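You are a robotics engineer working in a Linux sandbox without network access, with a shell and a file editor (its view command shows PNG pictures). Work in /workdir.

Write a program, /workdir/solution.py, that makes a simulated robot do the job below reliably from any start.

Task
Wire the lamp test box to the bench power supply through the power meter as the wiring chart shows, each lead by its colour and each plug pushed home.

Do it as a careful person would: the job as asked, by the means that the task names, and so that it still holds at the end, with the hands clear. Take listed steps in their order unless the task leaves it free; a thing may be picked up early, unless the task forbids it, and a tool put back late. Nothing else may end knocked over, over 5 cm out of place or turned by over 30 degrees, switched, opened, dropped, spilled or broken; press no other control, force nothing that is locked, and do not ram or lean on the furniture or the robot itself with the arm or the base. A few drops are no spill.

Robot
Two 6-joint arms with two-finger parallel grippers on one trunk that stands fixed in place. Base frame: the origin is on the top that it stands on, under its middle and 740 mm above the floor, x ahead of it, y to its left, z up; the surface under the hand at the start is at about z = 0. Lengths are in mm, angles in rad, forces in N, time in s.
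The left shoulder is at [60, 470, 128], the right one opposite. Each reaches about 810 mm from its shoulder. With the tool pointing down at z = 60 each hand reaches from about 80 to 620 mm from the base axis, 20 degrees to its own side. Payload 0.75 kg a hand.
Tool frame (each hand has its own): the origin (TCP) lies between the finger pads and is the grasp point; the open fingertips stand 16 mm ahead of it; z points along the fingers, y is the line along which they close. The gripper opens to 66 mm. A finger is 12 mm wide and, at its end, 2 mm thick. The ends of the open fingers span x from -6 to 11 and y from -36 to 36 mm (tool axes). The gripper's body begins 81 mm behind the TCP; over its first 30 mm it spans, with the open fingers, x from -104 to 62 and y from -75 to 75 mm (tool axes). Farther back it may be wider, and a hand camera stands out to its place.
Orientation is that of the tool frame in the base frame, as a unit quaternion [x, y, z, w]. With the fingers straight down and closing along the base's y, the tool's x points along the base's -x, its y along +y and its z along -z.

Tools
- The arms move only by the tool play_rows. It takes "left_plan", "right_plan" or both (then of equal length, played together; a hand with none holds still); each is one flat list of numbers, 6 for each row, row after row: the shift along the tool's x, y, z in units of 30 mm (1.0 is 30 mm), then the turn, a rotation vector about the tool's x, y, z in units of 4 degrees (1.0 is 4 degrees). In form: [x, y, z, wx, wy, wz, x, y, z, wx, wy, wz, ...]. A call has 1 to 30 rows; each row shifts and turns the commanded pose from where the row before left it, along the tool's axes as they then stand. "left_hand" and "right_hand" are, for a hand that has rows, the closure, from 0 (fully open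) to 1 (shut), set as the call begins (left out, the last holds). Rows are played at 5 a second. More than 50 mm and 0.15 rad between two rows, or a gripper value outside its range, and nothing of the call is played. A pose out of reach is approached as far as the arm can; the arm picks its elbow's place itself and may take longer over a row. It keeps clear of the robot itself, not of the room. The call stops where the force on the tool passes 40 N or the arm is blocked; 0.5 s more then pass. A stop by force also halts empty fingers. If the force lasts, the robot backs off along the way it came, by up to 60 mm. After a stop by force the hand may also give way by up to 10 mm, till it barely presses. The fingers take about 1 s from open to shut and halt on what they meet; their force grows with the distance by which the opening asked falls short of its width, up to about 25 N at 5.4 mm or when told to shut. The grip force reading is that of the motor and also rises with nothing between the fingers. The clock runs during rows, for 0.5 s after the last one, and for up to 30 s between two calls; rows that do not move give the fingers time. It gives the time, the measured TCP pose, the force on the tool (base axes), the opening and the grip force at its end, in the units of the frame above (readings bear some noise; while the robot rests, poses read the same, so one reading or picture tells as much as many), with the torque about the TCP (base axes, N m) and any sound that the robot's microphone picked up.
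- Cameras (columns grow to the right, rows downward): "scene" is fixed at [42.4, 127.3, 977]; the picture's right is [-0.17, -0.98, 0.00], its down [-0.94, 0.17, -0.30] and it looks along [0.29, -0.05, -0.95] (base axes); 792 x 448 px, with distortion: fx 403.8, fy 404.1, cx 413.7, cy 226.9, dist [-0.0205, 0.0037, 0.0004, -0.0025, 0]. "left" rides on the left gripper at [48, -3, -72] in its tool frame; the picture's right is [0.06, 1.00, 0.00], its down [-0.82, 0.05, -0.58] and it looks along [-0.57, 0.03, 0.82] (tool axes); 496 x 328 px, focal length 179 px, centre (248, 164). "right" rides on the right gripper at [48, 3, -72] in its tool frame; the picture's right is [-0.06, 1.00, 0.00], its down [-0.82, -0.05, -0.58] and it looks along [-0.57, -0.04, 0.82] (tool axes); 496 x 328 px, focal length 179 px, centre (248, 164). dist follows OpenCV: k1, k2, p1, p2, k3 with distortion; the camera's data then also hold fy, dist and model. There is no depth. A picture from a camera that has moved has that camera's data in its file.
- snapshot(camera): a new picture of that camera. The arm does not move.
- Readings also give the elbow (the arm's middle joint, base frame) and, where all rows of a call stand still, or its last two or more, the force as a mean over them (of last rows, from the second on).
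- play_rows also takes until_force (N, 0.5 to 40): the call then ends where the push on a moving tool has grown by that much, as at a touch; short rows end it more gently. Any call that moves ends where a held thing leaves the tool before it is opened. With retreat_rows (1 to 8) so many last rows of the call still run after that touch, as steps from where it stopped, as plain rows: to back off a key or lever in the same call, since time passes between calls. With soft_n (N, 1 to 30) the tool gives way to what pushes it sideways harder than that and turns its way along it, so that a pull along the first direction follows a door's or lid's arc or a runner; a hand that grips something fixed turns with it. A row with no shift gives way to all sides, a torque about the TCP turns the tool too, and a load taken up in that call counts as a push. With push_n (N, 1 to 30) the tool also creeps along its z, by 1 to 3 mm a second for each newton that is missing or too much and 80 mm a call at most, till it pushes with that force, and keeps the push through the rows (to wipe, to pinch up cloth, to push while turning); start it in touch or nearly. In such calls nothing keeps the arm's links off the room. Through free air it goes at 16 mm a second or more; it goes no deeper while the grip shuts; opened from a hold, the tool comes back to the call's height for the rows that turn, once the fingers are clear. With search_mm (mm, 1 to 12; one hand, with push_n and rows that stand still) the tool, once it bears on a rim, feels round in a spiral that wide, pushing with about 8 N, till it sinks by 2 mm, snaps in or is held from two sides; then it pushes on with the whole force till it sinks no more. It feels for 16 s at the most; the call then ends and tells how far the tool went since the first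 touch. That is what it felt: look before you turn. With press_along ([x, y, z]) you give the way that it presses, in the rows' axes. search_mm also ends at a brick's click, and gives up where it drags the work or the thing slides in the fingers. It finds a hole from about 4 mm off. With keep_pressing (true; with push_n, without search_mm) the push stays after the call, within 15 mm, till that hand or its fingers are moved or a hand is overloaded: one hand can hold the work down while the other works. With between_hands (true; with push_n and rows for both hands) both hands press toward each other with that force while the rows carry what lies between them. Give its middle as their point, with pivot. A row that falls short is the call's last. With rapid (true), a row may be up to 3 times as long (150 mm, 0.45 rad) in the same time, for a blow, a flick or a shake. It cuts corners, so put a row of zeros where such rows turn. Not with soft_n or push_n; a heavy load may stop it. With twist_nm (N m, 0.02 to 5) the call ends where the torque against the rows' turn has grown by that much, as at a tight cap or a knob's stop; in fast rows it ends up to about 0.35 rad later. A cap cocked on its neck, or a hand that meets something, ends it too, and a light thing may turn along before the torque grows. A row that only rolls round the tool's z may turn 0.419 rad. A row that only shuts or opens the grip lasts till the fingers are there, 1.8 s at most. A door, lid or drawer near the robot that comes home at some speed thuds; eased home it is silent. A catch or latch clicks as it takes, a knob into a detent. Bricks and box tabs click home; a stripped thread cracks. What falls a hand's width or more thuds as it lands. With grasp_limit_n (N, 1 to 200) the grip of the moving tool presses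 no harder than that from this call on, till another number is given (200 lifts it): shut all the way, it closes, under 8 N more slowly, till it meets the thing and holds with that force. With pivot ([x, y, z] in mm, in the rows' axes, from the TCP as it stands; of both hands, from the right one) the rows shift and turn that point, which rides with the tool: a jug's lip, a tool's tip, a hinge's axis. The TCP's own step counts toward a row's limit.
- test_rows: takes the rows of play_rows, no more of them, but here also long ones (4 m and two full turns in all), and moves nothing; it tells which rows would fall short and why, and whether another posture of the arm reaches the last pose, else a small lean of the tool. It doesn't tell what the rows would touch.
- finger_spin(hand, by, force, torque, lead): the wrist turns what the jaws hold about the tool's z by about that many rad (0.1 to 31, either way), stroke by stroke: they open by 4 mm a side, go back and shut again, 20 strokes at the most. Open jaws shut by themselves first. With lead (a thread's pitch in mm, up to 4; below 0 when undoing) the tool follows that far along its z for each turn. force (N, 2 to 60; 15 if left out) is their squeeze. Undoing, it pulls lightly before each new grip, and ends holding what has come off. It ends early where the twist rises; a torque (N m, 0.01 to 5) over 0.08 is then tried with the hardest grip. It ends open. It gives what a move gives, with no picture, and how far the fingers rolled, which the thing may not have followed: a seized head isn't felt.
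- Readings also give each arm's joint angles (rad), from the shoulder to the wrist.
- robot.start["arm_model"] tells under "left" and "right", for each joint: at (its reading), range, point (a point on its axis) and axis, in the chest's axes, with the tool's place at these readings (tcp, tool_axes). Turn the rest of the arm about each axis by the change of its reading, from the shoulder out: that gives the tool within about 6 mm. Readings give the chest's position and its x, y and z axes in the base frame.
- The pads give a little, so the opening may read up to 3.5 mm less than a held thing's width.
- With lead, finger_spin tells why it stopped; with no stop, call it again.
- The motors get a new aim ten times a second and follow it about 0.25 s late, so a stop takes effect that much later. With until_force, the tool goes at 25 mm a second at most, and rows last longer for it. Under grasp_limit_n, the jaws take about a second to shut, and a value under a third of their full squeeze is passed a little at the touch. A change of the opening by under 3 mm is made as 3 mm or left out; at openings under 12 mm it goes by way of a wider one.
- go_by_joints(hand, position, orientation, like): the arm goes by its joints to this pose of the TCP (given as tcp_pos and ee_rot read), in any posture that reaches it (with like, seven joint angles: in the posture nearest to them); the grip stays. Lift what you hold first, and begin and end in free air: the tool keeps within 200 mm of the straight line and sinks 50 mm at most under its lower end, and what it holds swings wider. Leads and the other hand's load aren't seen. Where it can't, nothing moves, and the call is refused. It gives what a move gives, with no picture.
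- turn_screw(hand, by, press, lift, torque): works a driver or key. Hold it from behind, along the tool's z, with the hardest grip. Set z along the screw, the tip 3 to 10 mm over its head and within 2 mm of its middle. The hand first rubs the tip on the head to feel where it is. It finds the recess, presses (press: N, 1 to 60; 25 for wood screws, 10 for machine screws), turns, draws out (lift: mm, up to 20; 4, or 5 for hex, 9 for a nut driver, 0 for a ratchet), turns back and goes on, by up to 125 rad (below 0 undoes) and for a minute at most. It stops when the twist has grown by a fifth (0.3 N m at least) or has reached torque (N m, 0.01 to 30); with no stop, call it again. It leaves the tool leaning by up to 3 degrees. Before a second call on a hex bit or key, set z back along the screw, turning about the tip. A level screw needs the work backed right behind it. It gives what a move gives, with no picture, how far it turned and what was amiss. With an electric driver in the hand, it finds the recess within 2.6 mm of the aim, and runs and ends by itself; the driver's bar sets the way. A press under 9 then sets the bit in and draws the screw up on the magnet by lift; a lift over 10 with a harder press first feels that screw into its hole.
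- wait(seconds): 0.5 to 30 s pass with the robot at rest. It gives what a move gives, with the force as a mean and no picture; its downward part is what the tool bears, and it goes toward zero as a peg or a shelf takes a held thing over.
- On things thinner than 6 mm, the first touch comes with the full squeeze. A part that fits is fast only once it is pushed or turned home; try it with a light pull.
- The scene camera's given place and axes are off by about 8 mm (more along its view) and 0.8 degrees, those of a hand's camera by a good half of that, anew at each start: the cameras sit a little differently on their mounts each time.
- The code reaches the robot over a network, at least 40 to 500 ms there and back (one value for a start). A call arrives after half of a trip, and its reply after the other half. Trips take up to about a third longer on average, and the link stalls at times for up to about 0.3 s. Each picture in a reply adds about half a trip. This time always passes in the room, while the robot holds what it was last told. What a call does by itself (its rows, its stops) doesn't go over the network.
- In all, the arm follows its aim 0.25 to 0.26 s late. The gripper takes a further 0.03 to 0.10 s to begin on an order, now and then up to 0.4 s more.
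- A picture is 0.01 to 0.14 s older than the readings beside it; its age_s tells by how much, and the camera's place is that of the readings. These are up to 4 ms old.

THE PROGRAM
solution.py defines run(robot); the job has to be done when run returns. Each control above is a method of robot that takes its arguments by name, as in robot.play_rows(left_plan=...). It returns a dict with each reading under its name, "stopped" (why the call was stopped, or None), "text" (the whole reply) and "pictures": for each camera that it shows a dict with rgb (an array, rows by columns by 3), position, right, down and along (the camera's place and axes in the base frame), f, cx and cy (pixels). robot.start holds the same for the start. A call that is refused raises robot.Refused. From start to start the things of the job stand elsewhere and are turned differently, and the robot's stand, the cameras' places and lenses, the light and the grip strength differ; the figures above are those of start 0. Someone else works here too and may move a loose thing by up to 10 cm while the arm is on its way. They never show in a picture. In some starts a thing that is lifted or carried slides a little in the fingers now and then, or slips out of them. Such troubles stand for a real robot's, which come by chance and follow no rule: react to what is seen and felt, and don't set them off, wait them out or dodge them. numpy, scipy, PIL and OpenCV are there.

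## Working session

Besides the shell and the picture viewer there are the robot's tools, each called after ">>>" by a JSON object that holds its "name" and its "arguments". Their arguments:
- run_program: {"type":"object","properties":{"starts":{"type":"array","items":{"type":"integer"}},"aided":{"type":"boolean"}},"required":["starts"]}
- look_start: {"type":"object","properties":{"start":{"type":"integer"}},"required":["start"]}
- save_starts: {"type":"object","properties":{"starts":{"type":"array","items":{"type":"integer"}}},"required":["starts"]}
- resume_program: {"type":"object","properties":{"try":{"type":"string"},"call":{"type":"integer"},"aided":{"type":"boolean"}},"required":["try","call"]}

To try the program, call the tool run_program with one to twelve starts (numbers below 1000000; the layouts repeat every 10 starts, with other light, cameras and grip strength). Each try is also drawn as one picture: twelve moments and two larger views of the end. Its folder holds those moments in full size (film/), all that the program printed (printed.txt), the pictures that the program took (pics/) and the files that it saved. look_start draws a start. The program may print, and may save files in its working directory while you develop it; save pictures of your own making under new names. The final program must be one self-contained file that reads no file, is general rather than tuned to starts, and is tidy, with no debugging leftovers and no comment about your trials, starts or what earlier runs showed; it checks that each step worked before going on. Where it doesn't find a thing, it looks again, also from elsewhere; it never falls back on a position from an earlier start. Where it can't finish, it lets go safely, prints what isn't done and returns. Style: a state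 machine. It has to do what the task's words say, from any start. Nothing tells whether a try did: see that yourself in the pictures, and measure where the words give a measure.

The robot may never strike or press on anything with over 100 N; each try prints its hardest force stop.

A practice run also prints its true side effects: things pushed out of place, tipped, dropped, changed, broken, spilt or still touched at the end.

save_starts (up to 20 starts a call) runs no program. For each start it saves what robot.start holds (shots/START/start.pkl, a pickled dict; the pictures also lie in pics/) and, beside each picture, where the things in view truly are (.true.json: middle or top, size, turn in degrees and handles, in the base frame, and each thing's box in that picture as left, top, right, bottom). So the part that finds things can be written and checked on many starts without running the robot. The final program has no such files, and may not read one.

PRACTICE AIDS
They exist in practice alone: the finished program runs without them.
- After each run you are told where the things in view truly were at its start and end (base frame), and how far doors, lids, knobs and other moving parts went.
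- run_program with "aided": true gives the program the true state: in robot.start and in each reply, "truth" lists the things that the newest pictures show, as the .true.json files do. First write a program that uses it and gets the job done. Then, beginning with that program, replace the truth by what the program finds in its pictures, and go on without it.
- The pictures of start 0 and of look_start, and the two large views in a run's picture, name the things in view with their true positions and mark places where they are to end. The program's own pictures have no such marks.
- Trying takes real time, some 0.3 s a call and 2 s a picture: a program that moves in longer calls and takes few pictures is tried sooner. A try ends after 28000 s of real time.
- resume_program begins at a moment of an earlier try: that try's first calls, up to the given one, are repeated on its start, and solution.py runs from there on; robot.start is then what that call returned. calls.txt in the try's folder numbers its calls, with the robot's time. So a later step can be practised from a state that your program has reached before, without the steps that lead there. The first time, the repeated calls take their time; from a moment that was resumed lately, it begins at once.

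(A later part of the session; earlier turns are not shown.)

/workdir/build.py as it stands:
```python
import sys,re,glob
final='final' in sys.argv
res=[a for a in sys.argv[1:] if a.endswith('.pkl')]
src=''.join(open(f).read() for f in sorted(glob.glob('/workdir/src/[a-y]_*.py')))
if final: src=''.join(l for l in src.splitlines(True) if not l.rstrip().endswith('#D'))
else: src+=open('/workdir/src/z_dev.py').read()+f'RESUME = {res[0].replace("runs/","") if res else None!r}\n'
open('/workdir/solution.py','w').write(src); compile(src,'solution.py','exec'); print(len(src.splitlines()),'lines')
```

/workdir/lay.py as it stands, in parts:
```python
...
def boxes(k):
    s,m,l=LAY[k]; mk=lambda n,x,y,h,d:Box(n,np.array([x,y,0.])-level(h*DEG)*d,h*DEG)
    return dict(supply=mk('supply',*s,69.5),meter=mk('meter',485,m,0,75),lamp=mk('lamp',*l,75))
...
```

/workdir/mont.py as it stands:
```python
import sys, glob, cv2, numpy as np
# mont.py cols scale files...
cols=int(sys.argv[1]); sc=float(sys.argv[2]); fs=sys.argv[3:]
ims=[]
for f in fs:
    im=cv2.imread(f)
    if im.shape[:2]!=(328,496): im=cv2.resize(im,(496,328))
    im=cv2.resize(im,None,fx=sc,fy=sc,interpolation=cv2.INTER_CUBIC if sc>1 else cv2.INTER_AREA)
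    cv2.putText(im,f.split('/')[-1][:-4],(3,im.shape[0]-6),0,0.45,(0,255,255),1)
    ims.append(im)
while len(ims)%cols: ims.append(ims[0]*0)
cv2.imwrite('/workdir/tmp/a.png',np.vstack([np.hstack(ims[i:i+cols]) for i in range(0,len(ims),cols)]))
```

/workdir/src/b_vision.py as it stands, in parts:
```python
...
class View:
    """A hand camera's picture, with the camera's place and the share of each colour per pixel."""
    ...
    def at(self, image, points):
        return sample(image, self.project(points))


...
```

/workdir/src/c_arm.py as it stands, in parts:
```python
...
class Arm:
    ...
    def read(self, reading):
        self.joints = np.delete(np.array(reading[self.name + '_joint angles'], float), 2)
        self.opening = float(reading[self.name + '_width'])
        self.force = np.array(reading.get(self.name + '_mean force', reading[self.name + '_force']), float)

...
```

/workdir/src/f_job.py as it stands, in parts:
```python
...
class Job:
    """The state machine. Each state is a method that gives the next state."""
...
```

```bash
cd /workdir && cat src/f_job.py
```

```text
# --------------------------------------------------------------------------------------- job

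TERMINALS = [(name, index) for name, sockets in BOX_SOCKETS.items() for index in range(len(sockets))]
OPEN, NARROW, SHUT = 0.0, 0.62, 1.0  # closures: for looking, for straddling a plug, for holding
GRIP_TILT = 24 * DEG  # the pin then shows between the fingers, and the hand clears the boxes
GRIP_BACK = 6.0  # the tool point's place behind the middle of a plug's body
FINGERTIP = np.array([7.4, 0.0, 16.0])  # the corner of the fingers that meets the bench first

# Looks over the bench: x, y, z, then heading, tilt and lean in degrees.
SURVEY = {'left': [(330, 330, 190, 0, 0, 0), (310, 270, 120, 0, 25, 8), (290, 210, 125, -35, 22, 10),
                   (230, 240, 185, -30, 0, 0), (335, 160, 190, 0, 0, 0), (300, 120, 125, 35, 25, 0),
                   (300, 90, 115, 0, 35, 0), (230, 60, 180, 0, 0, -10), (303, 0, 115, 0, 28, -15)],
          'right': [(335, -130, 190, 0, 0, 0), (300, -140, 115, 0, 30, 0), (295, -100, 125, 35, 25, 0),
                    (230, -30, 180, 0, 0, 0), (290, -50, 125, -30, 25, 0), (300, 10, 115, 0, 28, 15),
                    (330, -40, 165, 10, 8, 15)]}


def in_degrees(pose):
    return np.array(pose, float) * [1, 1, 1, DEG, DEG, DEG]


@dataclass
class Move:
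    """One plug to be taken by one arm, for one socket (or, with no socket, to be laid down anew)."""
    arm: Arm
    plug: Plug
    tilt: float
    lean: float
    cost: float
    terminal: tuple = None


class Job:
    """The state machine. Each state is a method that gives the next state."""

    def __init__(self, robot):
        self.body = Body(robot)
        self.boxes = self.body.boxes
        self.wiring = {}  # terminal -> colour that the chart asks for
        self.filled = set()  # terminals whose plug is home
        self.loose = []  # (plug, clutter) of the plugs last seen on the bench
        self.move = self.grip = self.colour = None
        self.holding = False
        self.setbacks = 0

    def run(self):
        state = self.survey
        while state:
            mark(self, state)  #D
            try:
                state = state()
            except Trouble as trouble:
                print(f'{state.__name__}: {trouble}')
                log('TROUBLE', state.__name__, trouble)  #D
                self.setbacks += 1
                state = self.recover if self.setbacks <= MOST_SETBACKS and self.wiring else None
        self.finish()

    # Finding out where things are

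    def survey(self):
        body, views = self.body, []
        for arm in (body.right, body.left):
            body.park(body.other(arm))
            own = []
            for pose in SURVEY[arm.name]:
                body.travel(arm, in_degrees(pose))
                own.append(body.look(arm))
            arm.mount, error = fit_mount(own)
            log('mount', arm.name, arm.mount.round(1), round(error, 2))  #D
            arm.mount_known = True
            for view in own:
                view.place()
                view.paint()
            views += own
        seen = [(view, box) for view in views for box in find_boxes(view)]
        sockets = []
        for name in BOX_SIZE:
            own = [(view, box) for view, box in seen if box.name == name]
            if not own:
                raise Trouble(f'the {name} was not found')
            middle = min((box for _, box in own), key=lambda box: sum(np.linalg.norm(box.foot - b.foot) for _, b in own))
            self.boxes[name] = middle
            sockets += [s for view, box in own if np.linalg.norm(box.foot - middle.foot) < 45 for s in socket_sightings(view, [box])]
        arms = body.left, body.right
        error = calibrate(arms, self.boxes, sockets, [])
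        log('calib1', len(sockets), round(error, 2))  #D
        sockets = [sighting for view in views for sighting in socket_sightings(view, self.boxes.values())]
        found = [(view, plug) for view in views for colour in COLOURS for plug in self.plugs_in(view, colour)]
        marks = [[(view, view.project(plug.middle)) for view, plug in group] for group in group_plugs(found) if len(group) > 1]
        error = calibrate(arms, self.boxes, sockets, marks)
        log('calib2', len(sockets), [len(m) for m in marks], round(error, 2), *[(np.r_[a.offsets, a.mount_turn] / DEG).round(1) for a in arms], self.boxes)  #D
        self.loose = []
        for mark_ in group_plugs(found):
            view, plug = mark_[0]
            self.loose.append((plug, clutter(view, plug)))
        return self.read_chart

    def on_bench(self, points):
        clear = np.ones(points.shape[:-1], bool)
        for box in self.boxes.values():
            width, depth, _ = BOX_SIZE[box.name]
            clear &= block_distance(points, box, (0, -width / 2, -50), (depth + 200, width / 2, 50)) > 1
        return clear

    def plugs_in(self, view, colour):
        """The loose plugs of a colour in a picture."""
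        seated = [self.seated_plug(terminal).middle for terminal in self.filled if self.wiring[terminal] == colour]
        return [plug for plug in find_plugs(view, colour, self.on_bench)
                if all(np.linalg.norm(np.cross(unit(plug.middle - view.position), middle - view.position)) > 11 for middle in seated)]

    def seated_plug(self, terminal):
        box = self.boxes[terminal[0]]
        return Plug(self.wiring[terminal], box.socket(terminal[1]) - PLUG_FRONT * level(box.heading), level(box.heading))

    def read_chart(self):
        body, arm, meter = self.body, self.body.left, self.boxes['meter']
        votes = []
        for back, left, height, tilt in ((70, 0, 200, 35), (110, 25, 220, 40), (50, -20, 190, 25), (130, 0, 160, 35)):
            body.travel(arm, stance(meter.point(-back, left, height), meter.heading, tilt * DEG, -10 * DEG))
            votes += chart_votes(body.look(arm), meter.point(245, 0, 0))
            order = max(set(votes), key=votes.count, default=None)
            log('chart', order, votes.count(order), len(votes))  #D
            if votes.count(order) >= max(6, 0.7 * len(votes)):
                self.wiring = dict(zip(TERMINALS, order))
                return self.next_lead
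        raise Trouble('the wiring chart could not be read')

    def open_terminals(self, colour=None):
        return [terminal for terminal, wanted in self.wiring.items() if terminal not in self.filled and colour in (None, wanted)]

    def next_lead(self):
        """Finish a lead that is begun; else take the one nearest to the boxes that lies free."""
        colours = [colour for colour in COLOURS if self.open_terminals(colour)]
        if not colours:
            return None

        def urgency(colour):
            own = [plug.middle[0] - 300 * mess for plug, mess in self.loose if plug.colour == colour]
            return len(self.open_terminals(colour)) == 1, np.mean(own) if own else 0.0

        self.colour = max(colours, key=urgency)
        return self.find_plugs

    def find_plugs(self):
        """Look over the bench, first where the lead is expected, till its loose plugs are seen."""
        body, colour = self.body, self.colour
        wanted = len(self.open_terminals(colour))
        spots = [plug.middle for plug, _ in self.loose if plug.colour == colour]
        expected = np.mean(spots, 0) if spots else self.seated_plug(self.open_terminals(colour)[0]).middle - [90, 0, 0]
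        places = [np.array([x, y, 0.0]) for x in (345, 235) for y in range(-260, 481, 120)]
        places.sort(key=lambda place: np.linalg.norm((place - expected) * [1.5, 1, 0]))
        found = []
        for place in [expected.clip([190, -260, 0], [350, 480, 0])] + places:
            arm = body.left if place[1] > (-10 if body.right.tool()[0][1] < -300 else 50) else body.right
            body.park(body.other(arm))
            leans = [stance([place[0], place[1], 150], 0, 0, -arm.side * lean * DEG) for lean in (0, 10, 20)]
            pose = next((pose for pose in leans if arm.room(pose) > 0), None)
            if pose is None:
                continue
            body.travel(arm, pose, closure=OPEN)
            view = body.look(arm)
            found += [(view, plug) for plug in self.plugs_in(view, colour)]
            groups = group_plugs(found)
            log('found', colour, [(g[0][1].middle.round(), round(heading_of(g[0][1].axis) / DEG), round(g[0][1].match, 2), round(clutter(*g[0]), 2)) for g in groups])  #D
            if len(groups) >= wanted:
                break
        if not found:
            raise Trouble(f'no loose {colour} plug was found')
        self.loose = [pair for pair in self.loose if pair[0].colour != colour]
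        self.loose += [(group[0][1], clutter(*group[0])) for group in groups]
        return self.choose_move

    # Planning

    def grasp_stance(self, plug, tilt, lean):
        """The pose in which the fingertips stand on the bench on either side of a plug's body."""
        heading = heading_of(plug.axis)
        axes = tool_axes(heading, tilt, lean)
        depth = (tool_axes(0, tilt) @ FINGERTIP)[2]
        above = -depth - PLUG_RADIUS + (0.5 + 7 * abs(np.sin(lean))) / np.cos(lean)
        return stance(plug.middle - GRIP_BACK * plug.axis + above * np.cross(axes[:, 1], -plug.axis), heading, tilt, lean)

    def best_grasp(self, arm, plug, tilts):
        """The least awkward way for an arm to take a plug, or None."""
        moves = []
        for tilt in tilts:
            for lean in np.arange(-36, 37, 4) * DEG:
                pose = self.grasp_stance(plug, tilt, lean)
                room = min(arm.room(pose), arm.room(raised(pose, 55)))
                if room < 0.02:
                    continue
                gap = min(self.body.gap(arm, arm.joints_for(raised(pose, up)), 26, alone=True) for up in (0, 20, 40))
                if gap > 2:
                    cost = (lean / (12 * DEG)) ** 2 + max(9 - gap, 0) ** 2 / 10 + 20 * max(0.15 - room, 0) + abs(tilt - GRIP_TILT) / (10 * DEG)
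                    moves.append(Move(arm, plug, tilt, lean, cost))
        return min(moves, key=lambda move: move.cost, default=None)

    def arm_for(self, terminal):
        """The arm that plugs a socket: the right one for the lamp box, while the left holds it."""
        return self.body.right if terminal[0] == 'lamp' else self.body.left

    def choose_move(self):
        terminals = self.open_terminals(self.colour)
        plugs = [(plug, mess) for plug, mess in self.loose if plug.colour == self.colour]
        moves = []
        for plug, mess in plugs:
            for terminal in terminals:
                move = self.best_grasp(self.arm_for(terminal), plug, [GRIP_TILT])
                if move:
                    # The lead stays untwisted if its left plug goes to the left socket.
                    on_left = sum(np.sign(np.cross(plug.axis, plug.middle - other.middle)[2]) for other, _ in plugs)
                    crossed = on_left * (1 if terminal == terminals[0] else -1) < 0
                    move.terminal = terminal
                    move.cost += 25 * mess + 2 * crossed + 1.5 * (terminal[0] != 'meter')
                    moves.append(move)
            for arm in (self.body.left, self.body.right):
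                move = self.best_grasp(arm, plug, np.array([-10, 0, 12, 24, 36]) * DEG)
                if move:
                    move.cost += 25 * mess + 7
                    moves.append(move)
        if not moves:
            raise Trouble(f'no {self.colour} plug can be reached')
        self.move = move = min(moves, key=lambda move: move.cost)
        log('move', self.colour, move.arm.name, move.terminal, move.plug.middle.round(), 'tilt', round(move.tilt / DEG), 'lean', round(move.lean / DEG), 'cost', round(move.cost, 1))  #D
        return self.pick

    # Taking a plug

    def pick(self):
        body, move = self.body, self.move
        arm, plug = move.arm, move.plug
        body.park(body.other(arm))
        body.travel(arm, raised(self.grasp_stance(plug, move.tilt, move.lean), 55), closure=NARROW)
        for height in (24, 4):
            view = body.look(arm)
            near = [seen for seen in self.plugs_in(view, self.colour)
                    if np.linalg.norm(seen.middle - plug.middle) < 16 and seen.axis @ plug.axis > 0.9]
            if not near:
                raise Trouble(f'the {self.colour} plug is not where it was seen')
            plug = fit_lying_plug(view, near[0], free_height=True)
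            log('plug', plug.middle.round(1), round(heading_of(plug.axis) / DEG, 1), round(plug.match, 2), 'clutter', round(clutter(view, plug), 2))  #D
            note(view, plug)  #D
            pose = self.grasp_stance(plug, move.tilt, move.lean)
            body.go(arm, raised(pose, height))
            body.settle(arm, raised(pose, height), 1.5)
        body.follow(arm, arm.line(arm.pose(), raised(pose, -1), 2.5), free=False)
        touching = arm.aim + arm.bracing(arm.joints, -5 * UP, pose[:3])
        body.play(arm, [touching])
        log('touch err', (arm.tool()[0] - pose[:3]).round(1))  #D
        body.grip(arm, SHUT)
        position, axes = arm.tool()
        frame = tool_axes(0, move.tilt)
        middle = (axes.T @ (plug.middle - position)) @ frame.T
        log('in hand', middle.round(1), 'w', arm.opening)  #D
        self.grip = Grip(self.colour, (middle * [1, 0, 1]) @ frame, move.tilt)
        self.loose = [pair for pair in self.loose if pair[0] is not move.plug]
        if not 8.5 < arm.opening < 13:
            raise Trouble(f'the fingers did not close on the {self.colour} plug alone')
        body.go(arm, raised(pose, 55), step=8)
        view = body.look(arm)
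        self.grip, match = fit_grip(view, self.grip, (6, 0.5, 1.0, 8, 2))
        log('grip', show_grip(self.grip), round(match, 2))  #D
        note(view, self.grip.plug(*arm.tool()))  #D
        if match < 0.6 or arm.opening < 8.5:
            raise Trouble(f'the {self.colour} plug is not in the fingers')
        return self.carry if move.terminal else self.lay_down

    def lay_down(self):
        """Lay the plug where the arm that has to plug it in can take it well."""
        body, arm, grip = self.body, self.move.arm, self.grip
        terminal = min(self.open_terminals(self.colour), key=lambda terminal: terminal[0] != 'meter')
        socket = self.seated_plug(terminal).middle
        anchors = [self.seated_plug(t).middle - [25, 0, 0] for t in self.filled if self.wiring[t] == self.colour]
        choices = []
        for x in (230, 265, 300):
            for y in socket[1] + np.arange(-60, 121, 30):
                for heading in np.array([-40, -20, 0, 20, 40]) * DEG:
                    plug = Plug(self.colour, np.array([x, y, PLUG_RADIUS]), level(heading))
                    if any(np.linalg.norm(plug.middle - 25 * plug.axis - anchor) > 215 for anchor in anchors):
                        continue
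                    pose = grip.stance_for(plug.tip, heading, 0.0)
                    taking = self.grasp_stance(plug, GRIP_TILT, 0.0)
                    room = min(arm.room(pose), arm.room(raised(pose, 55)), self.arm_for(terminal).room(raised(taking, 55)))
                    if room > 0.05 and body.gap(arm, arm.joints_for(pose), 26) > 3:
                        crowd = sum(max(70 - np.linalg.norm(plug.middle - other.middle), 0) for other, _ in self.loose)
                        choices.append((abs(heading) + abs(y - socket[1]) / 100 + abs(x - 265) / 100 + crowd / 15 - 3 * min(room, 0.3), pose, plug))
        if not choices:
            raise Trouble('there is no place to lay the plug down')
        _, pose, plug = min(choices, key=lambda choice: choice[0])
        body.travel(arm, raised(pose, 45), grip)
        body.go(arm, raised(pose, 1), step=8, free=False)
        body.grip(arm, NARROW)
        self.grip = None
        body.go(arm, raised(pose, 60))
        self.loose.append((plug, 0.0))
        return self.find_plugs

    # Plugging it in

    def carry(self):
        body, arm, (name, index) = self.body, self.move.arm, self.move.terminal
        box = self.boxes[name]
        self.socket, self.doubt = box.socket(index), 9.0 * np.eye(3)

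        def awkwardness(lean):
            pose = self.grip.stance_for(box.socket(index) + 17 * level(box.heading), box.heading, lean)
            room = min(arm.room(pose), arm.room(pose - np.r_[50 * level(box.heading), 0, 0, 0]))
            gap = body.gap(arm, arm.joints_for(pose), 20, alone=True) if room > 0 else -99
            return abs(lean - (22 * DEG if name == 'lamp' else 0)) + 8 * max(0.25 - room, 0) + 0.2 * max(4 - gap, 0)

        self.lean = min(np.arange(-30, 36, 5) * DEG, key=awkwardness)
        log('lean', round(self.lean / DEG))  #D
        body.travel(arm, self.socket_stance(32), self.grip)
        self.sight_socket(wide=True)
        return self.hold_lamp if name == 'lamp' else self.line_up

    def socket_stance(self, gap):
        """The pose that holds the pin's tip this far in front of the socket."""
        heading = self.boxes[self.move.terminal[0]].heading
        return self.grip.stance_for(self.socket - gap * level(heading), heading, self.lean)

    def tip_error(self):
        """The gap between the pin's tip and the panel, and how far the tip is off the socket's axis."""
        heading = self.boxes[self.move.terminal[0]].heading
        error = (self.socket - self.grip.plug(*self.move.arm.tool()).tip) @ rot_z(heading)
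        return error[0], np.linalg.norm(error[1:])

    def sight_socket(self, wide=False):
        """Take a picture, and from it the plug's place in the fingers and the socket's place."""
        arm, (name, index) = self.move.arm, self.move.terminal
        box, collar = self.boxes[name], BOX_SOCKETS[name][index][1]
        inward = level(box.heading)
        view = self.body.look(arm)
        if wide:
            steps = np.arange(-16, 16.1, 1.0)
            grid = self.socket + steps[:, None, None] * np.cross(UP, inward) + steps[:, None] * UP
            scores = np.nan_to_num(collar_score(view, grid, box.heading, collar))
            scores = cv2.GaussianBlur(scores.astype(np.float32), (0, 0), 1)
            log('wide', round(float(scores.max()), 2), (grid[np.unravel_index(scores.argmax(), scores.shape)] - self.socket).round())  #D
            if scores.max() < 0.5:
                raise Trouble(f'the socket of the {name} is not where it was seen')
            self.socket = grid[np.unravel_index(scores.argmax(), scores.shape)]

        def on_panel(pixels):
            rays = view.rays(pixels)
            return view.position + rays * ((self.socket - view.position) @ inward / np.maximum(rays @ inward, 1e-3))[:, None]

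        def same_colour(pixels):
            hits = on_panel(pixels)
            if self.colour == 'black':
                return hits[:, 2] > -12
            return (np.linalg.norm(hits - self.socket, axis=1) < COLLAR_RADIUS + 2.5) & (collar == self.colour)

        def behind_plug(pixels):
            plug = self.grip.plug(*arm.tool())
            parts = PLUG_SHELL[0], PLUG_PIN
            return np.min([outside_distance(view.project(cone_points(plug, part)), pixels) for part in parts], 0) < 2.5

        self.grip, match = fit_grip(view, self.grip, (4, 0.4, 0.7, 5, 1.5) if wide else (1.5, 0.3, 0.4, 2, 0.7), same_colour)
        if match < 0.55 or arm.opening < 8.5:
            raise Trouble(f'the {self.colour} plug is no longer held well')
        centre, quality = fit_collar(view, self.socket, box.heading, behind_plug)
        sight = unit(centre - view.position)
        noise = 0.06 * np.eye(3) + 4.0 * np.outer(sight, sight)
        self.doubt = self.doubt + 0.25 * np.eye(3)
        log('collar', ((centre - self.socket) @ rot_z(box.heading)).round(1), 'q', round(quality, 1), 'grip', show_grip(self.grip), round(match, 2))  #D
        if quality > 2.5 and np.linalg.norm(centre - self.socket) < 12:
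            gain = self.doubt @ np.linalg.inv(self.doubt + noise)
            self.socket, self.doubt = self.socket + gain @ (centre - self.socket), self.doubt - gain @ self.doubt
        log('   tip error', ((self.socket - self.grip.plug(*arm.tool()).tip) @ rot_z(box.heading)).round(1))  #D
        note(view, self.grip.plug(*arm.tool()), (self.socket, box.heading))  #D

    def hold_lamp(self):
        """Press the light lamp box onto the bench with the free hand's fingertips."""
        body, lamp = self.body, self.boxes['lamp']
        arm, worker = body.other(self.move.arm), self.move.arm
        busy = np.vstack([worker.balls(worker.joints_for(self.socket_stance(gap)), 24) for gap in (32, 8, -17)])
        others = [box for box in self.boxes.values() if box is not lamp]
        choices = []
        for inward, left in ((128, 38), (128, 10), (24, 38)):
            spot = lamp.point(inward, left, LAMP_TOP)
            for heading in np.arange(-105, 1, 15) * DEG:
                for tilt in np.array([15, 25, 35, 43, 50]) * DEG:
                    for lean in np.array([-30, -15, 0, 15]) * DEG:
                        pose = stance(spot - tool_axes(heading, tilt, lean) @ FINGERTIP, heading, tilt, lean)
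                        if min(arm.room(pose), arm.room(raised(pose, 30))) > 0.02:
                            balls = np.vstack([arm.balls(arm.joints_for(raised(pose, up)), 0)[10:] for up in (0, 30)])
                            gap = min(ball_gap(balls, busy), *[(box_distance(balls[:, :3], box) - balls[:, 3]).min() + 15 for box in others])
                            choices.append((min(gap, 35) - 10 * abs(tilt) - 10 * abs(lean), pose, spot))
        for score, pose, spot in sorted(choices, key=lambda choice: -choice[0])[:12]:
            if body.route(arm, raised(pose, 30), 36.0):
                break
        else:
            raise Trouble('the free hand cannot reach the lamp box')
        log('hold', round(score), (pose / [1, 1, 1, DEG, DEG, DEG]).round())  #D
        body.travel(arm, raised(pose, 30), closure=SHUT)
        body.go(arm, raised(pose, 8))
        body.settle(arm, raised(pose, 8), 2.5)
        self.holding = True
        body.follow(arm, arm.line(arm.pose(), raised(pose, -3), 3.0), free=False)
        touch = arm.aim
        body.play(arm, [touch + arm.bracing(arm.joints, -share * HOLD_FORCE * UP, spot) for share in np.linspace(0.2, 1, 6)], still=2)
        log('holding', (arm.tool()[0] - pose[:3]).round(1), arm.force)  #D
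        return self.line_up

    def let_lamp_go(self):
        body, arm = self.body, self.body.left
        if self.holding:
            self.holding = False
            pose = arm.pose()
            body.play(arm, np.linspace(arm.aim, arm.joints + arm.lag, 5)[1:], still=0)
            body.go(arm, raised(pose, 35))
            body.park(arm)

    def line_up(self):
        """Bring the tip to the socket in ever shorter steps, all forward, so that no joint turns back."""
        body, arm = self.body, self.move.arm
        for gap in (20, 11, 6, 3):
            body.go(arm, self.socket_stance(gap), step=4.0)
            self.sight_socket()
        return self.enter

    def enter(self):
        body, arm = self.body, self.move.arm
        body.go(arm, self.socket_stance(-7), step=2.5, free=False)
        gap, off = self.tip_error()
        log('entered', round(gap, 1), round(off, 1))  #D
        self.sight_socket()
        gap, off = self.tip_error()
        if gap < -3.5:
            return self.push_home
        self.tries = getattr(self, 'tries', 0) + 1
        if self.tries > 12:
            raise Trouble('the pin does not find the hole')
        body.go(arm, self.socket_stance(24), step=5.0)
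        return self.line_up

    def push_home(self):
        body, arm = self.body, self.move.arm
        inward = level(self.boxes[self.move.terminal[0]].heading)
        for force in (22, 27, 32):
            plug = self.grip.plug(*arm.tool())
            pose = arm.pose()
            pose[:3] += (self.tip_error()[0] + PLUG_TIP - PLUG_FRONT) * inward
            start, home = arm.joints, arm.joints_for(pose)
            lead = arm.bracing(home, force * inward, plug.tip)
            rise = [start + arm.lag + share * (home - start + lead) for share in (0.15, 0.3, 0.45, 0.6, 0.72, 0.82, 0.9, 0.96, 1, 1, 1)]
            fall = [home + arm.lag + share * lead for share in (0.75, 0.5, 0.25, 0.1)]
            body.sounds.clear()
            body.play(arm, rise + fall)
            log('pushed', force, np.round(self.tip_error(), 1), body.sounds)  #D
            if any('snap' in sound for sound in body.sounds):
                self.filled.add(self.move.terminal)
                return self.release
            self.sight_socket()
        raise Trouble('the plug does not go home')

    def release(self):
        body, arm = self.body, self.move.arm
        body.play(arm, [arm.joints + arm.lag], still=0)
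        body.grip(arm, 0.7)
        self.grip = None
        pose = arm.pose()
        pose[:3] -= 40 * arm.tool()[1][:, 2]
        body.go(arm, pose, step=8)
        body.look(arm)  #D
        self.let_lamp_go()
        return self.next_lead

    def recover(self):
        return None

    def finish(self):
        missing = self.open_terminals() if self.wiring else TERMINALS
        print('all plugs are home' if not missing else f'not done: {missing}')


MOST_SETBACKS = 0
LAMP_TOP, HOLD_FORCE = 88.0, 24.0


def run(robot):
    robot = Counted(robot)  #D
    return dev_run(robot)  #D
    Job(robot).run()
```

```bash
cd /workdir && python build.py
```

```text
1440 lines
```

>>> {"name": "run_program", "arguments": {"starts": [0], "aided": true}}

```text
start 0: the program ran to its end; ended at 75 s after 42 calls; force stops 0; side effects: none; picture: runs/013_start0/film.png
truly, at the start (base frame, mm): red test lead middle [312.0, 253.0, 3.0]; red banana plug middle [315.0, 150.0, 6.0], turned 12.0 degrees; red banana plug middle [354.0, 159.0, 6.0], turned -165.0 degrees; black test lead middle [213.0, 285.0, 3.0]; black banana plug middle [201.0, 183.0, 6.0], turned -9.0 degrees; black banana plug middle [240.0, 186.0, 6.0], turned 2.0 degrees; yellow test lead middle [326.0, -42.0, 3.0]; yellow banana plug middle [297.0, 57.0, 6.0], turned 2.0 degrees; yellow banana plug middle [337.0, 60.0, 6.0], turned 4.0 degrees; blue test lead middle [194.0, -83.0, 3.0]; blue banana plug middle [189.0, 20.0, 6.0], turned 177.0 degrees; blue banana plug middle [229.0, 14.0, 6.0], turned 179.0 degrees; lamp test box middle [446.0, -70.0, 48.0], turned -93.0 degrees; bench power supply middle [479.0, 270.0, 66.0], turned -90.0 degrees; power meter middle [485.0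, 100.0, 51.0], turned -90.0 degrees
truly, at the end (base frame, mm): red test lead middle [312.0, 253.0, 3.0]; red banana plug middle [315.0, 150.0, 6.0], turned 12.0 degrees; red banana plug middle [354.0, 159.0, 6.0], turned -165.0 degrees; black test lead middle [213.0, 285.0, 3.0]; yellow test lead middle [326.0, -42.0, 3.0]; yellow banana plug middle [297.0, 57.0, 6.0], turned 2.0 degrees; yellow banana plug middle [337.0, 60.0, 6.0], turned 4.0 degrees; blue test lead middle [194.0, -83.0, 3.0]; blue banana plug middle [189.0, 20.0, 6.0], turned 177.0 degrees; blue banana plug middle [229.0, 14.0, 6.0], turned 179.0 degrees; blue workshop t-shirt middle [328.0, -492.0, 44.0], its own corners (two of the hem, then the upper outer ends) [[422.0, -484.0, 4.0], [318.0, -512.0, 2.0], [409.0, -364.0, 12.0], [397.0, -552.0, 1.0]], the middle of its top edge [218.0, -460.0, 4.0], 12% lying open; power meter middle [485.0, 100.0, 51.0], turned -90.0 degrees; lamp test box middle [446.0, -70.0, 48.0], turned -93.0 degrees; bench power supply middle [479.0, 270.0, 66.0], turned -90.0 degrees
read_chart: the wiring chart could not be read
not done: [('supply', 0), ('supply', 1), ('meter', 0), ('meter', 1), ('meter', 2), ('meter', 3), ('lamp', 0), ('lamp', 1)]
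```

```bash
cd /workdir && cut -c1-220 runs/013_start0/log.txt; ls runs/013_start0 | head -80 | tr '\n' ' '; head -20 runs/013_start0/calls.txt | cut -c1-150; python mont.py 2 1.5 runs/013_start0/v01[7-9].png runs/013_start0/v020.png
```

```text
== survey call 0 t 0 real 0
      . 1 l [270.8 398.3 215.4] lead [-6 -7  8 -2  4 -4] F [ 3.8  -2.1   2.63] w 65.9
      . 2 r [ 334.7 -129.5  186.3] lead [ -4 -14   5  -2  -1  -7] F [4.74 6.39 1.27] w 65.9
      * 3 v001 right
      . 4 r [ 300.  -139.4  116. ] lead [ -2 -13   5   8  -1  -8] F [ 3.41  6.44 -0.48] w 65.9
      * 5 v002 right
      . 6 r [ 294.9 -100.9  128.4] lead [ -4  12 -14   3   2  -7] F [-3.66 -4.71 -0.81] w 65.9
      * 7 v003 right
      . 8 r [230.8 -30.7 179.1] lead [ 1  8 -9 10 -2  2] F [-2.58 -7.93 -2.38] w 65.9
      * 9 v004 right
      . 10 r [291.1 -49.1 125.5] lead [ 5  8 -5 -1  2  7] F [-2.27 -8.18 -1.26] w 65.9
      * 11 v005 right
      . 12 r [299.    9.2 109. ] lead [ -6 -17   7  13  -7 -13] F [ 2.01  8.32 -1.27] w 65.9
      * 13 v006 right
      . 14 r [328.7 -39.9 164.7] lead [ -5   2 -17   4   6 -10] F [-2.1  -2.09 -2.73] w 65.9
      * 15 v007 right
mount right [ 44.1   1.4 -71.1] 0.11
      . 16 r [ 269.1 -401.3  220. ] lead [ 15   6   0 -16   4  15] F [3.36 2.   2.24] w 65.9
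      . 17 l [330.1 332.2 187.9] lead [ 5  3 -8 -3  1  7] F [-4.37  2.64 -2.64] w 65.9
      * 18 v008 left
      . 19 l [309.2 269.6 121.4] lead [ -2   4   8   4  -7 -10] F [ 1.1  -0.87  2.48] w 65.9
      * 20 v009 left
      . 21 l [291.8 212.  123.2] lead [  4   2 -11  13  -1 -16] F [-2.62  4.28 -1.29] w 65.9
      * 22 v010 left
      . 23 l [228.6 237.7 185.8] lead [ -9 -12  -9  10   4  -6] F [-0.8  -0.03 -3.73] w 65.9
      * 24 v011 left
      . 25 l [337.1 163.3 190.9] lead [  0   8 -13   7   5   5] F [-4.78  4.98 -2.62] w 65.9
      * 26 v012 left
      . 27 l [299.1 119.3 123.6] lead [ 3  1 -9  8 -1  0] F [-2.63  6.99 -1.08] w 65.9
      * 28 v013 left
      . 29 l [299.9  89.6 112.6] lead [  2 -20   8   8  -6 -10] F [ 2.5  -7.31 -0.8 ] w 65.9
      * 30 v014 left
      . 31 l [229.   60.8 179.1] lead [ -6  -4 -13  14   0  -6] F [-1.89  3.38 -3.47] w 65.9
      * 32 v015 left
      . 33 l [306.9   0.2 118.6] lead [ 7 -2 -4  7 -7  4] F [-1.42  5.77 -0.31] w 65.9
      * 34 v016 left
mount left [ 44.3  -3.6 -64.2] 0.11
calib1 47 0.35
calib2 63 [5, 8, 7, 8, 4, 3, 3, 2, 5, 2] 0.24 [ 0.2 -0.2  0.4 -0.2  0.5 -3.  -0.1 -0.   0.1] [-0.3 -0.4  0.6  1.2  0.6 -2.1  0.4 -0.2 -0.1] {'supply': Box(name='supply', foot=array([407.60887321, 270.51452762,   0.      
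== read_chart call 34 t 50.3 real 43
      . 35 l [332.8  98.  199.5] lead [-10 -20  15   8 -11 -13] F [ 3.   -6.99  1.08] w 65.9
      * 36 v017 left
chart None 0 0
      . 37 l [295.3 126.2 219.2] lead [ -6 -17   9   6  -7  -5] F [ 2.72 -6.07  1.46] w 65.9
      * 38 v018 left
chart None 0 0
      . 39 l [359.1  83.5 191.3] lead [ -3   5 -14   8   3  -6] F [-4.15  6.01 -2.49] w 65.9
      * 40 v019 left
chart ('red', 'black', 'red', 'black', 'yellow', 'blue', 'yellow', 'blue') 5 5
      . 41 l [276.9 100.8 157.9] lead [  0 -16   1  13  -3 -11] F [ 2.17 -6.87  0.77] w 65.9
      * 42 v020 left
chart ('red', 'black', 'red', 'black', 'yellow', 'blue', 'yellow', 'blue') 5 5
TROUBLE read_chart the wiring chart could not be read
calls.txt film film.png log.txt pics printed.txt solution.py state0000_survey.pkl state0034_read_chart.pkl v001.pkl v001.png v002.pkl v002.png v003.pkl v003.png v004.pkl v004.png v005.pkl v005.png v006.pkl v006.png v007.pkl v007.png v008.pkl v008.png v009.pkl v009.png v010.pkl v010.png v011.pkl v011.png v012.pkl v012.png v013.pkl v013.png v014.pkl v014.png v015.pkl v015.png v016.pkl v016.png v017.pkl v017.png v018.pkl v018.png v019.pkl v019.png v020.pkl v020.png 1 1.9 s play_rows
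2 3.7 s play_rows
3 4.0 s snapshot
4 6.4 s play_rows
5 6.8 s snapshot
6 9.4 s play_rows
7 9.7 s snapshot
8 12.5 s play_rows
9 12.9 s snapshot
10 15.7 s play_rows
11 16.1 s snapshot
12 18.8 s play_rows
13 19.1 s snapshot
14 21.3 s play_rows
15 21.6 s snapshot
16 25.5 s play_rows
17 27.4 s play_rows
18 27.7 s snapshot
19 30.1 s play_rows
20 30.4 s snapshot
```

View /workdir/tmp/a.png

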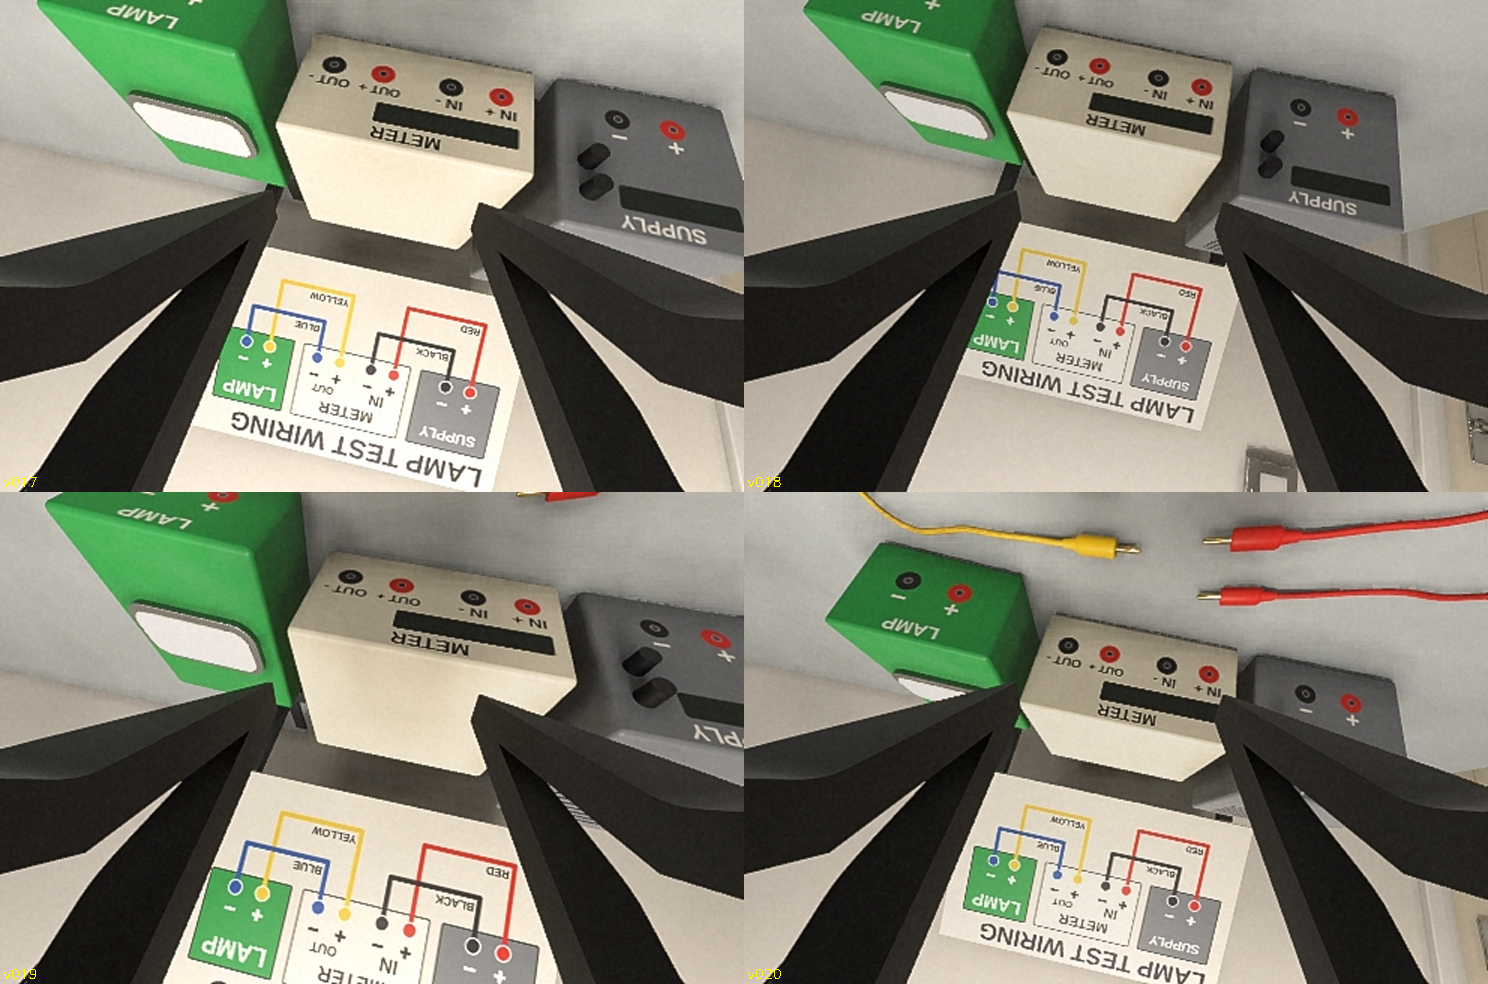

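```bash
cd /workdir && cat > dl.py <<'E'
"""load dumps of a run with the current source"""
import sys,types,pickle,glob,os
src=''.join(open(f).read() for f in sorted(glob.glob('/workdir/src/[a-y]_*.py')))
src=''.join(l for l in src.splitlines(True) if not l.rstrip().endswith('#D'))
S=types.ModuleType('S'); sys.modules['S']=S; exec(compile(src,'S','exec'),S.__dict__)
globals().update({k:v for k,v in S.__dict__.items() if not k.startswith('__')})
np.set_printoptions(suppress=True,linewidth=200,legacy='1.25')
class U(pickle.Unpickler):
    def find_class(s,m,n):
        return getattr(S,n) if n in ('Arm','Body','Box','Plug','Grip','Move','View') else super().find_class(m,n)
def load(f): return U(open(f,'rb')).load()
def rundir(r): return glob.glob(f'/workdir/runs/{r}*')[0] if not str(r).startswith('/') else r
def vw(r,n):
    d=load(f'{rundir(r)}/v{n:03d}.pkl'); v=View(d['picture'],d['arm'],d['joints'],d['opening']); v.truth=d['truth']; v.n=n; return v
def state(r,call=None):
    fs=sorted(glob.glob(f'{rundir(r)}/state*.pkl'))
    if call is not None: fs=[f for f in fs if int(os.path.basename(f)[5:9])<=call]
    j=Job.__new__(Job); j.__dict__.update(load(fs[-1])[0]); return j
E
cat > t8.py <<'E'
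from dl import *
j=state('013'); print(j.boxes)
m=j.boxes['meter']
out=[]
for n in (17,18,19,20):
    v=vw('013',n)
    ys=np.arange(260,-261,-1.0); zs=np.arange(400,120,-1.0)
    P=np.stack(np.broadcast_arrays(m.foot[0]+219+(zs[:,None]-130)/3,m.foot[1]+ys,zs[:,None]),-1)
    out.append(np.nan_to_num(v.at(v.rgb,P))[:,:,::-1])
cv2.imwrite('tmp/a.png',np.vstack([np.hstack(out[:2]),np.hstack(out[2:])]))
E
python t8.py
```

```text
{'supply': Box(name='supply', foot=array([407.60887321, 270.51452762,   0.        ]), heading=-0.03341896217947194), 'meter': Box(name='meter', foot=array([406.57308748, 100.20646697,   0.        ]), heading=-0.008463812641097353), 'lamp': Box(name='lamp', foot=array([367.27525977, -65.98043796,   0.        ]), heading=-0.05598283567547738)}[ WARN:0@0.398] global loadsave.cpp:1063 imwrite_ Unsupported depth image for selected encoder is fallbacked to CV_8U.
```

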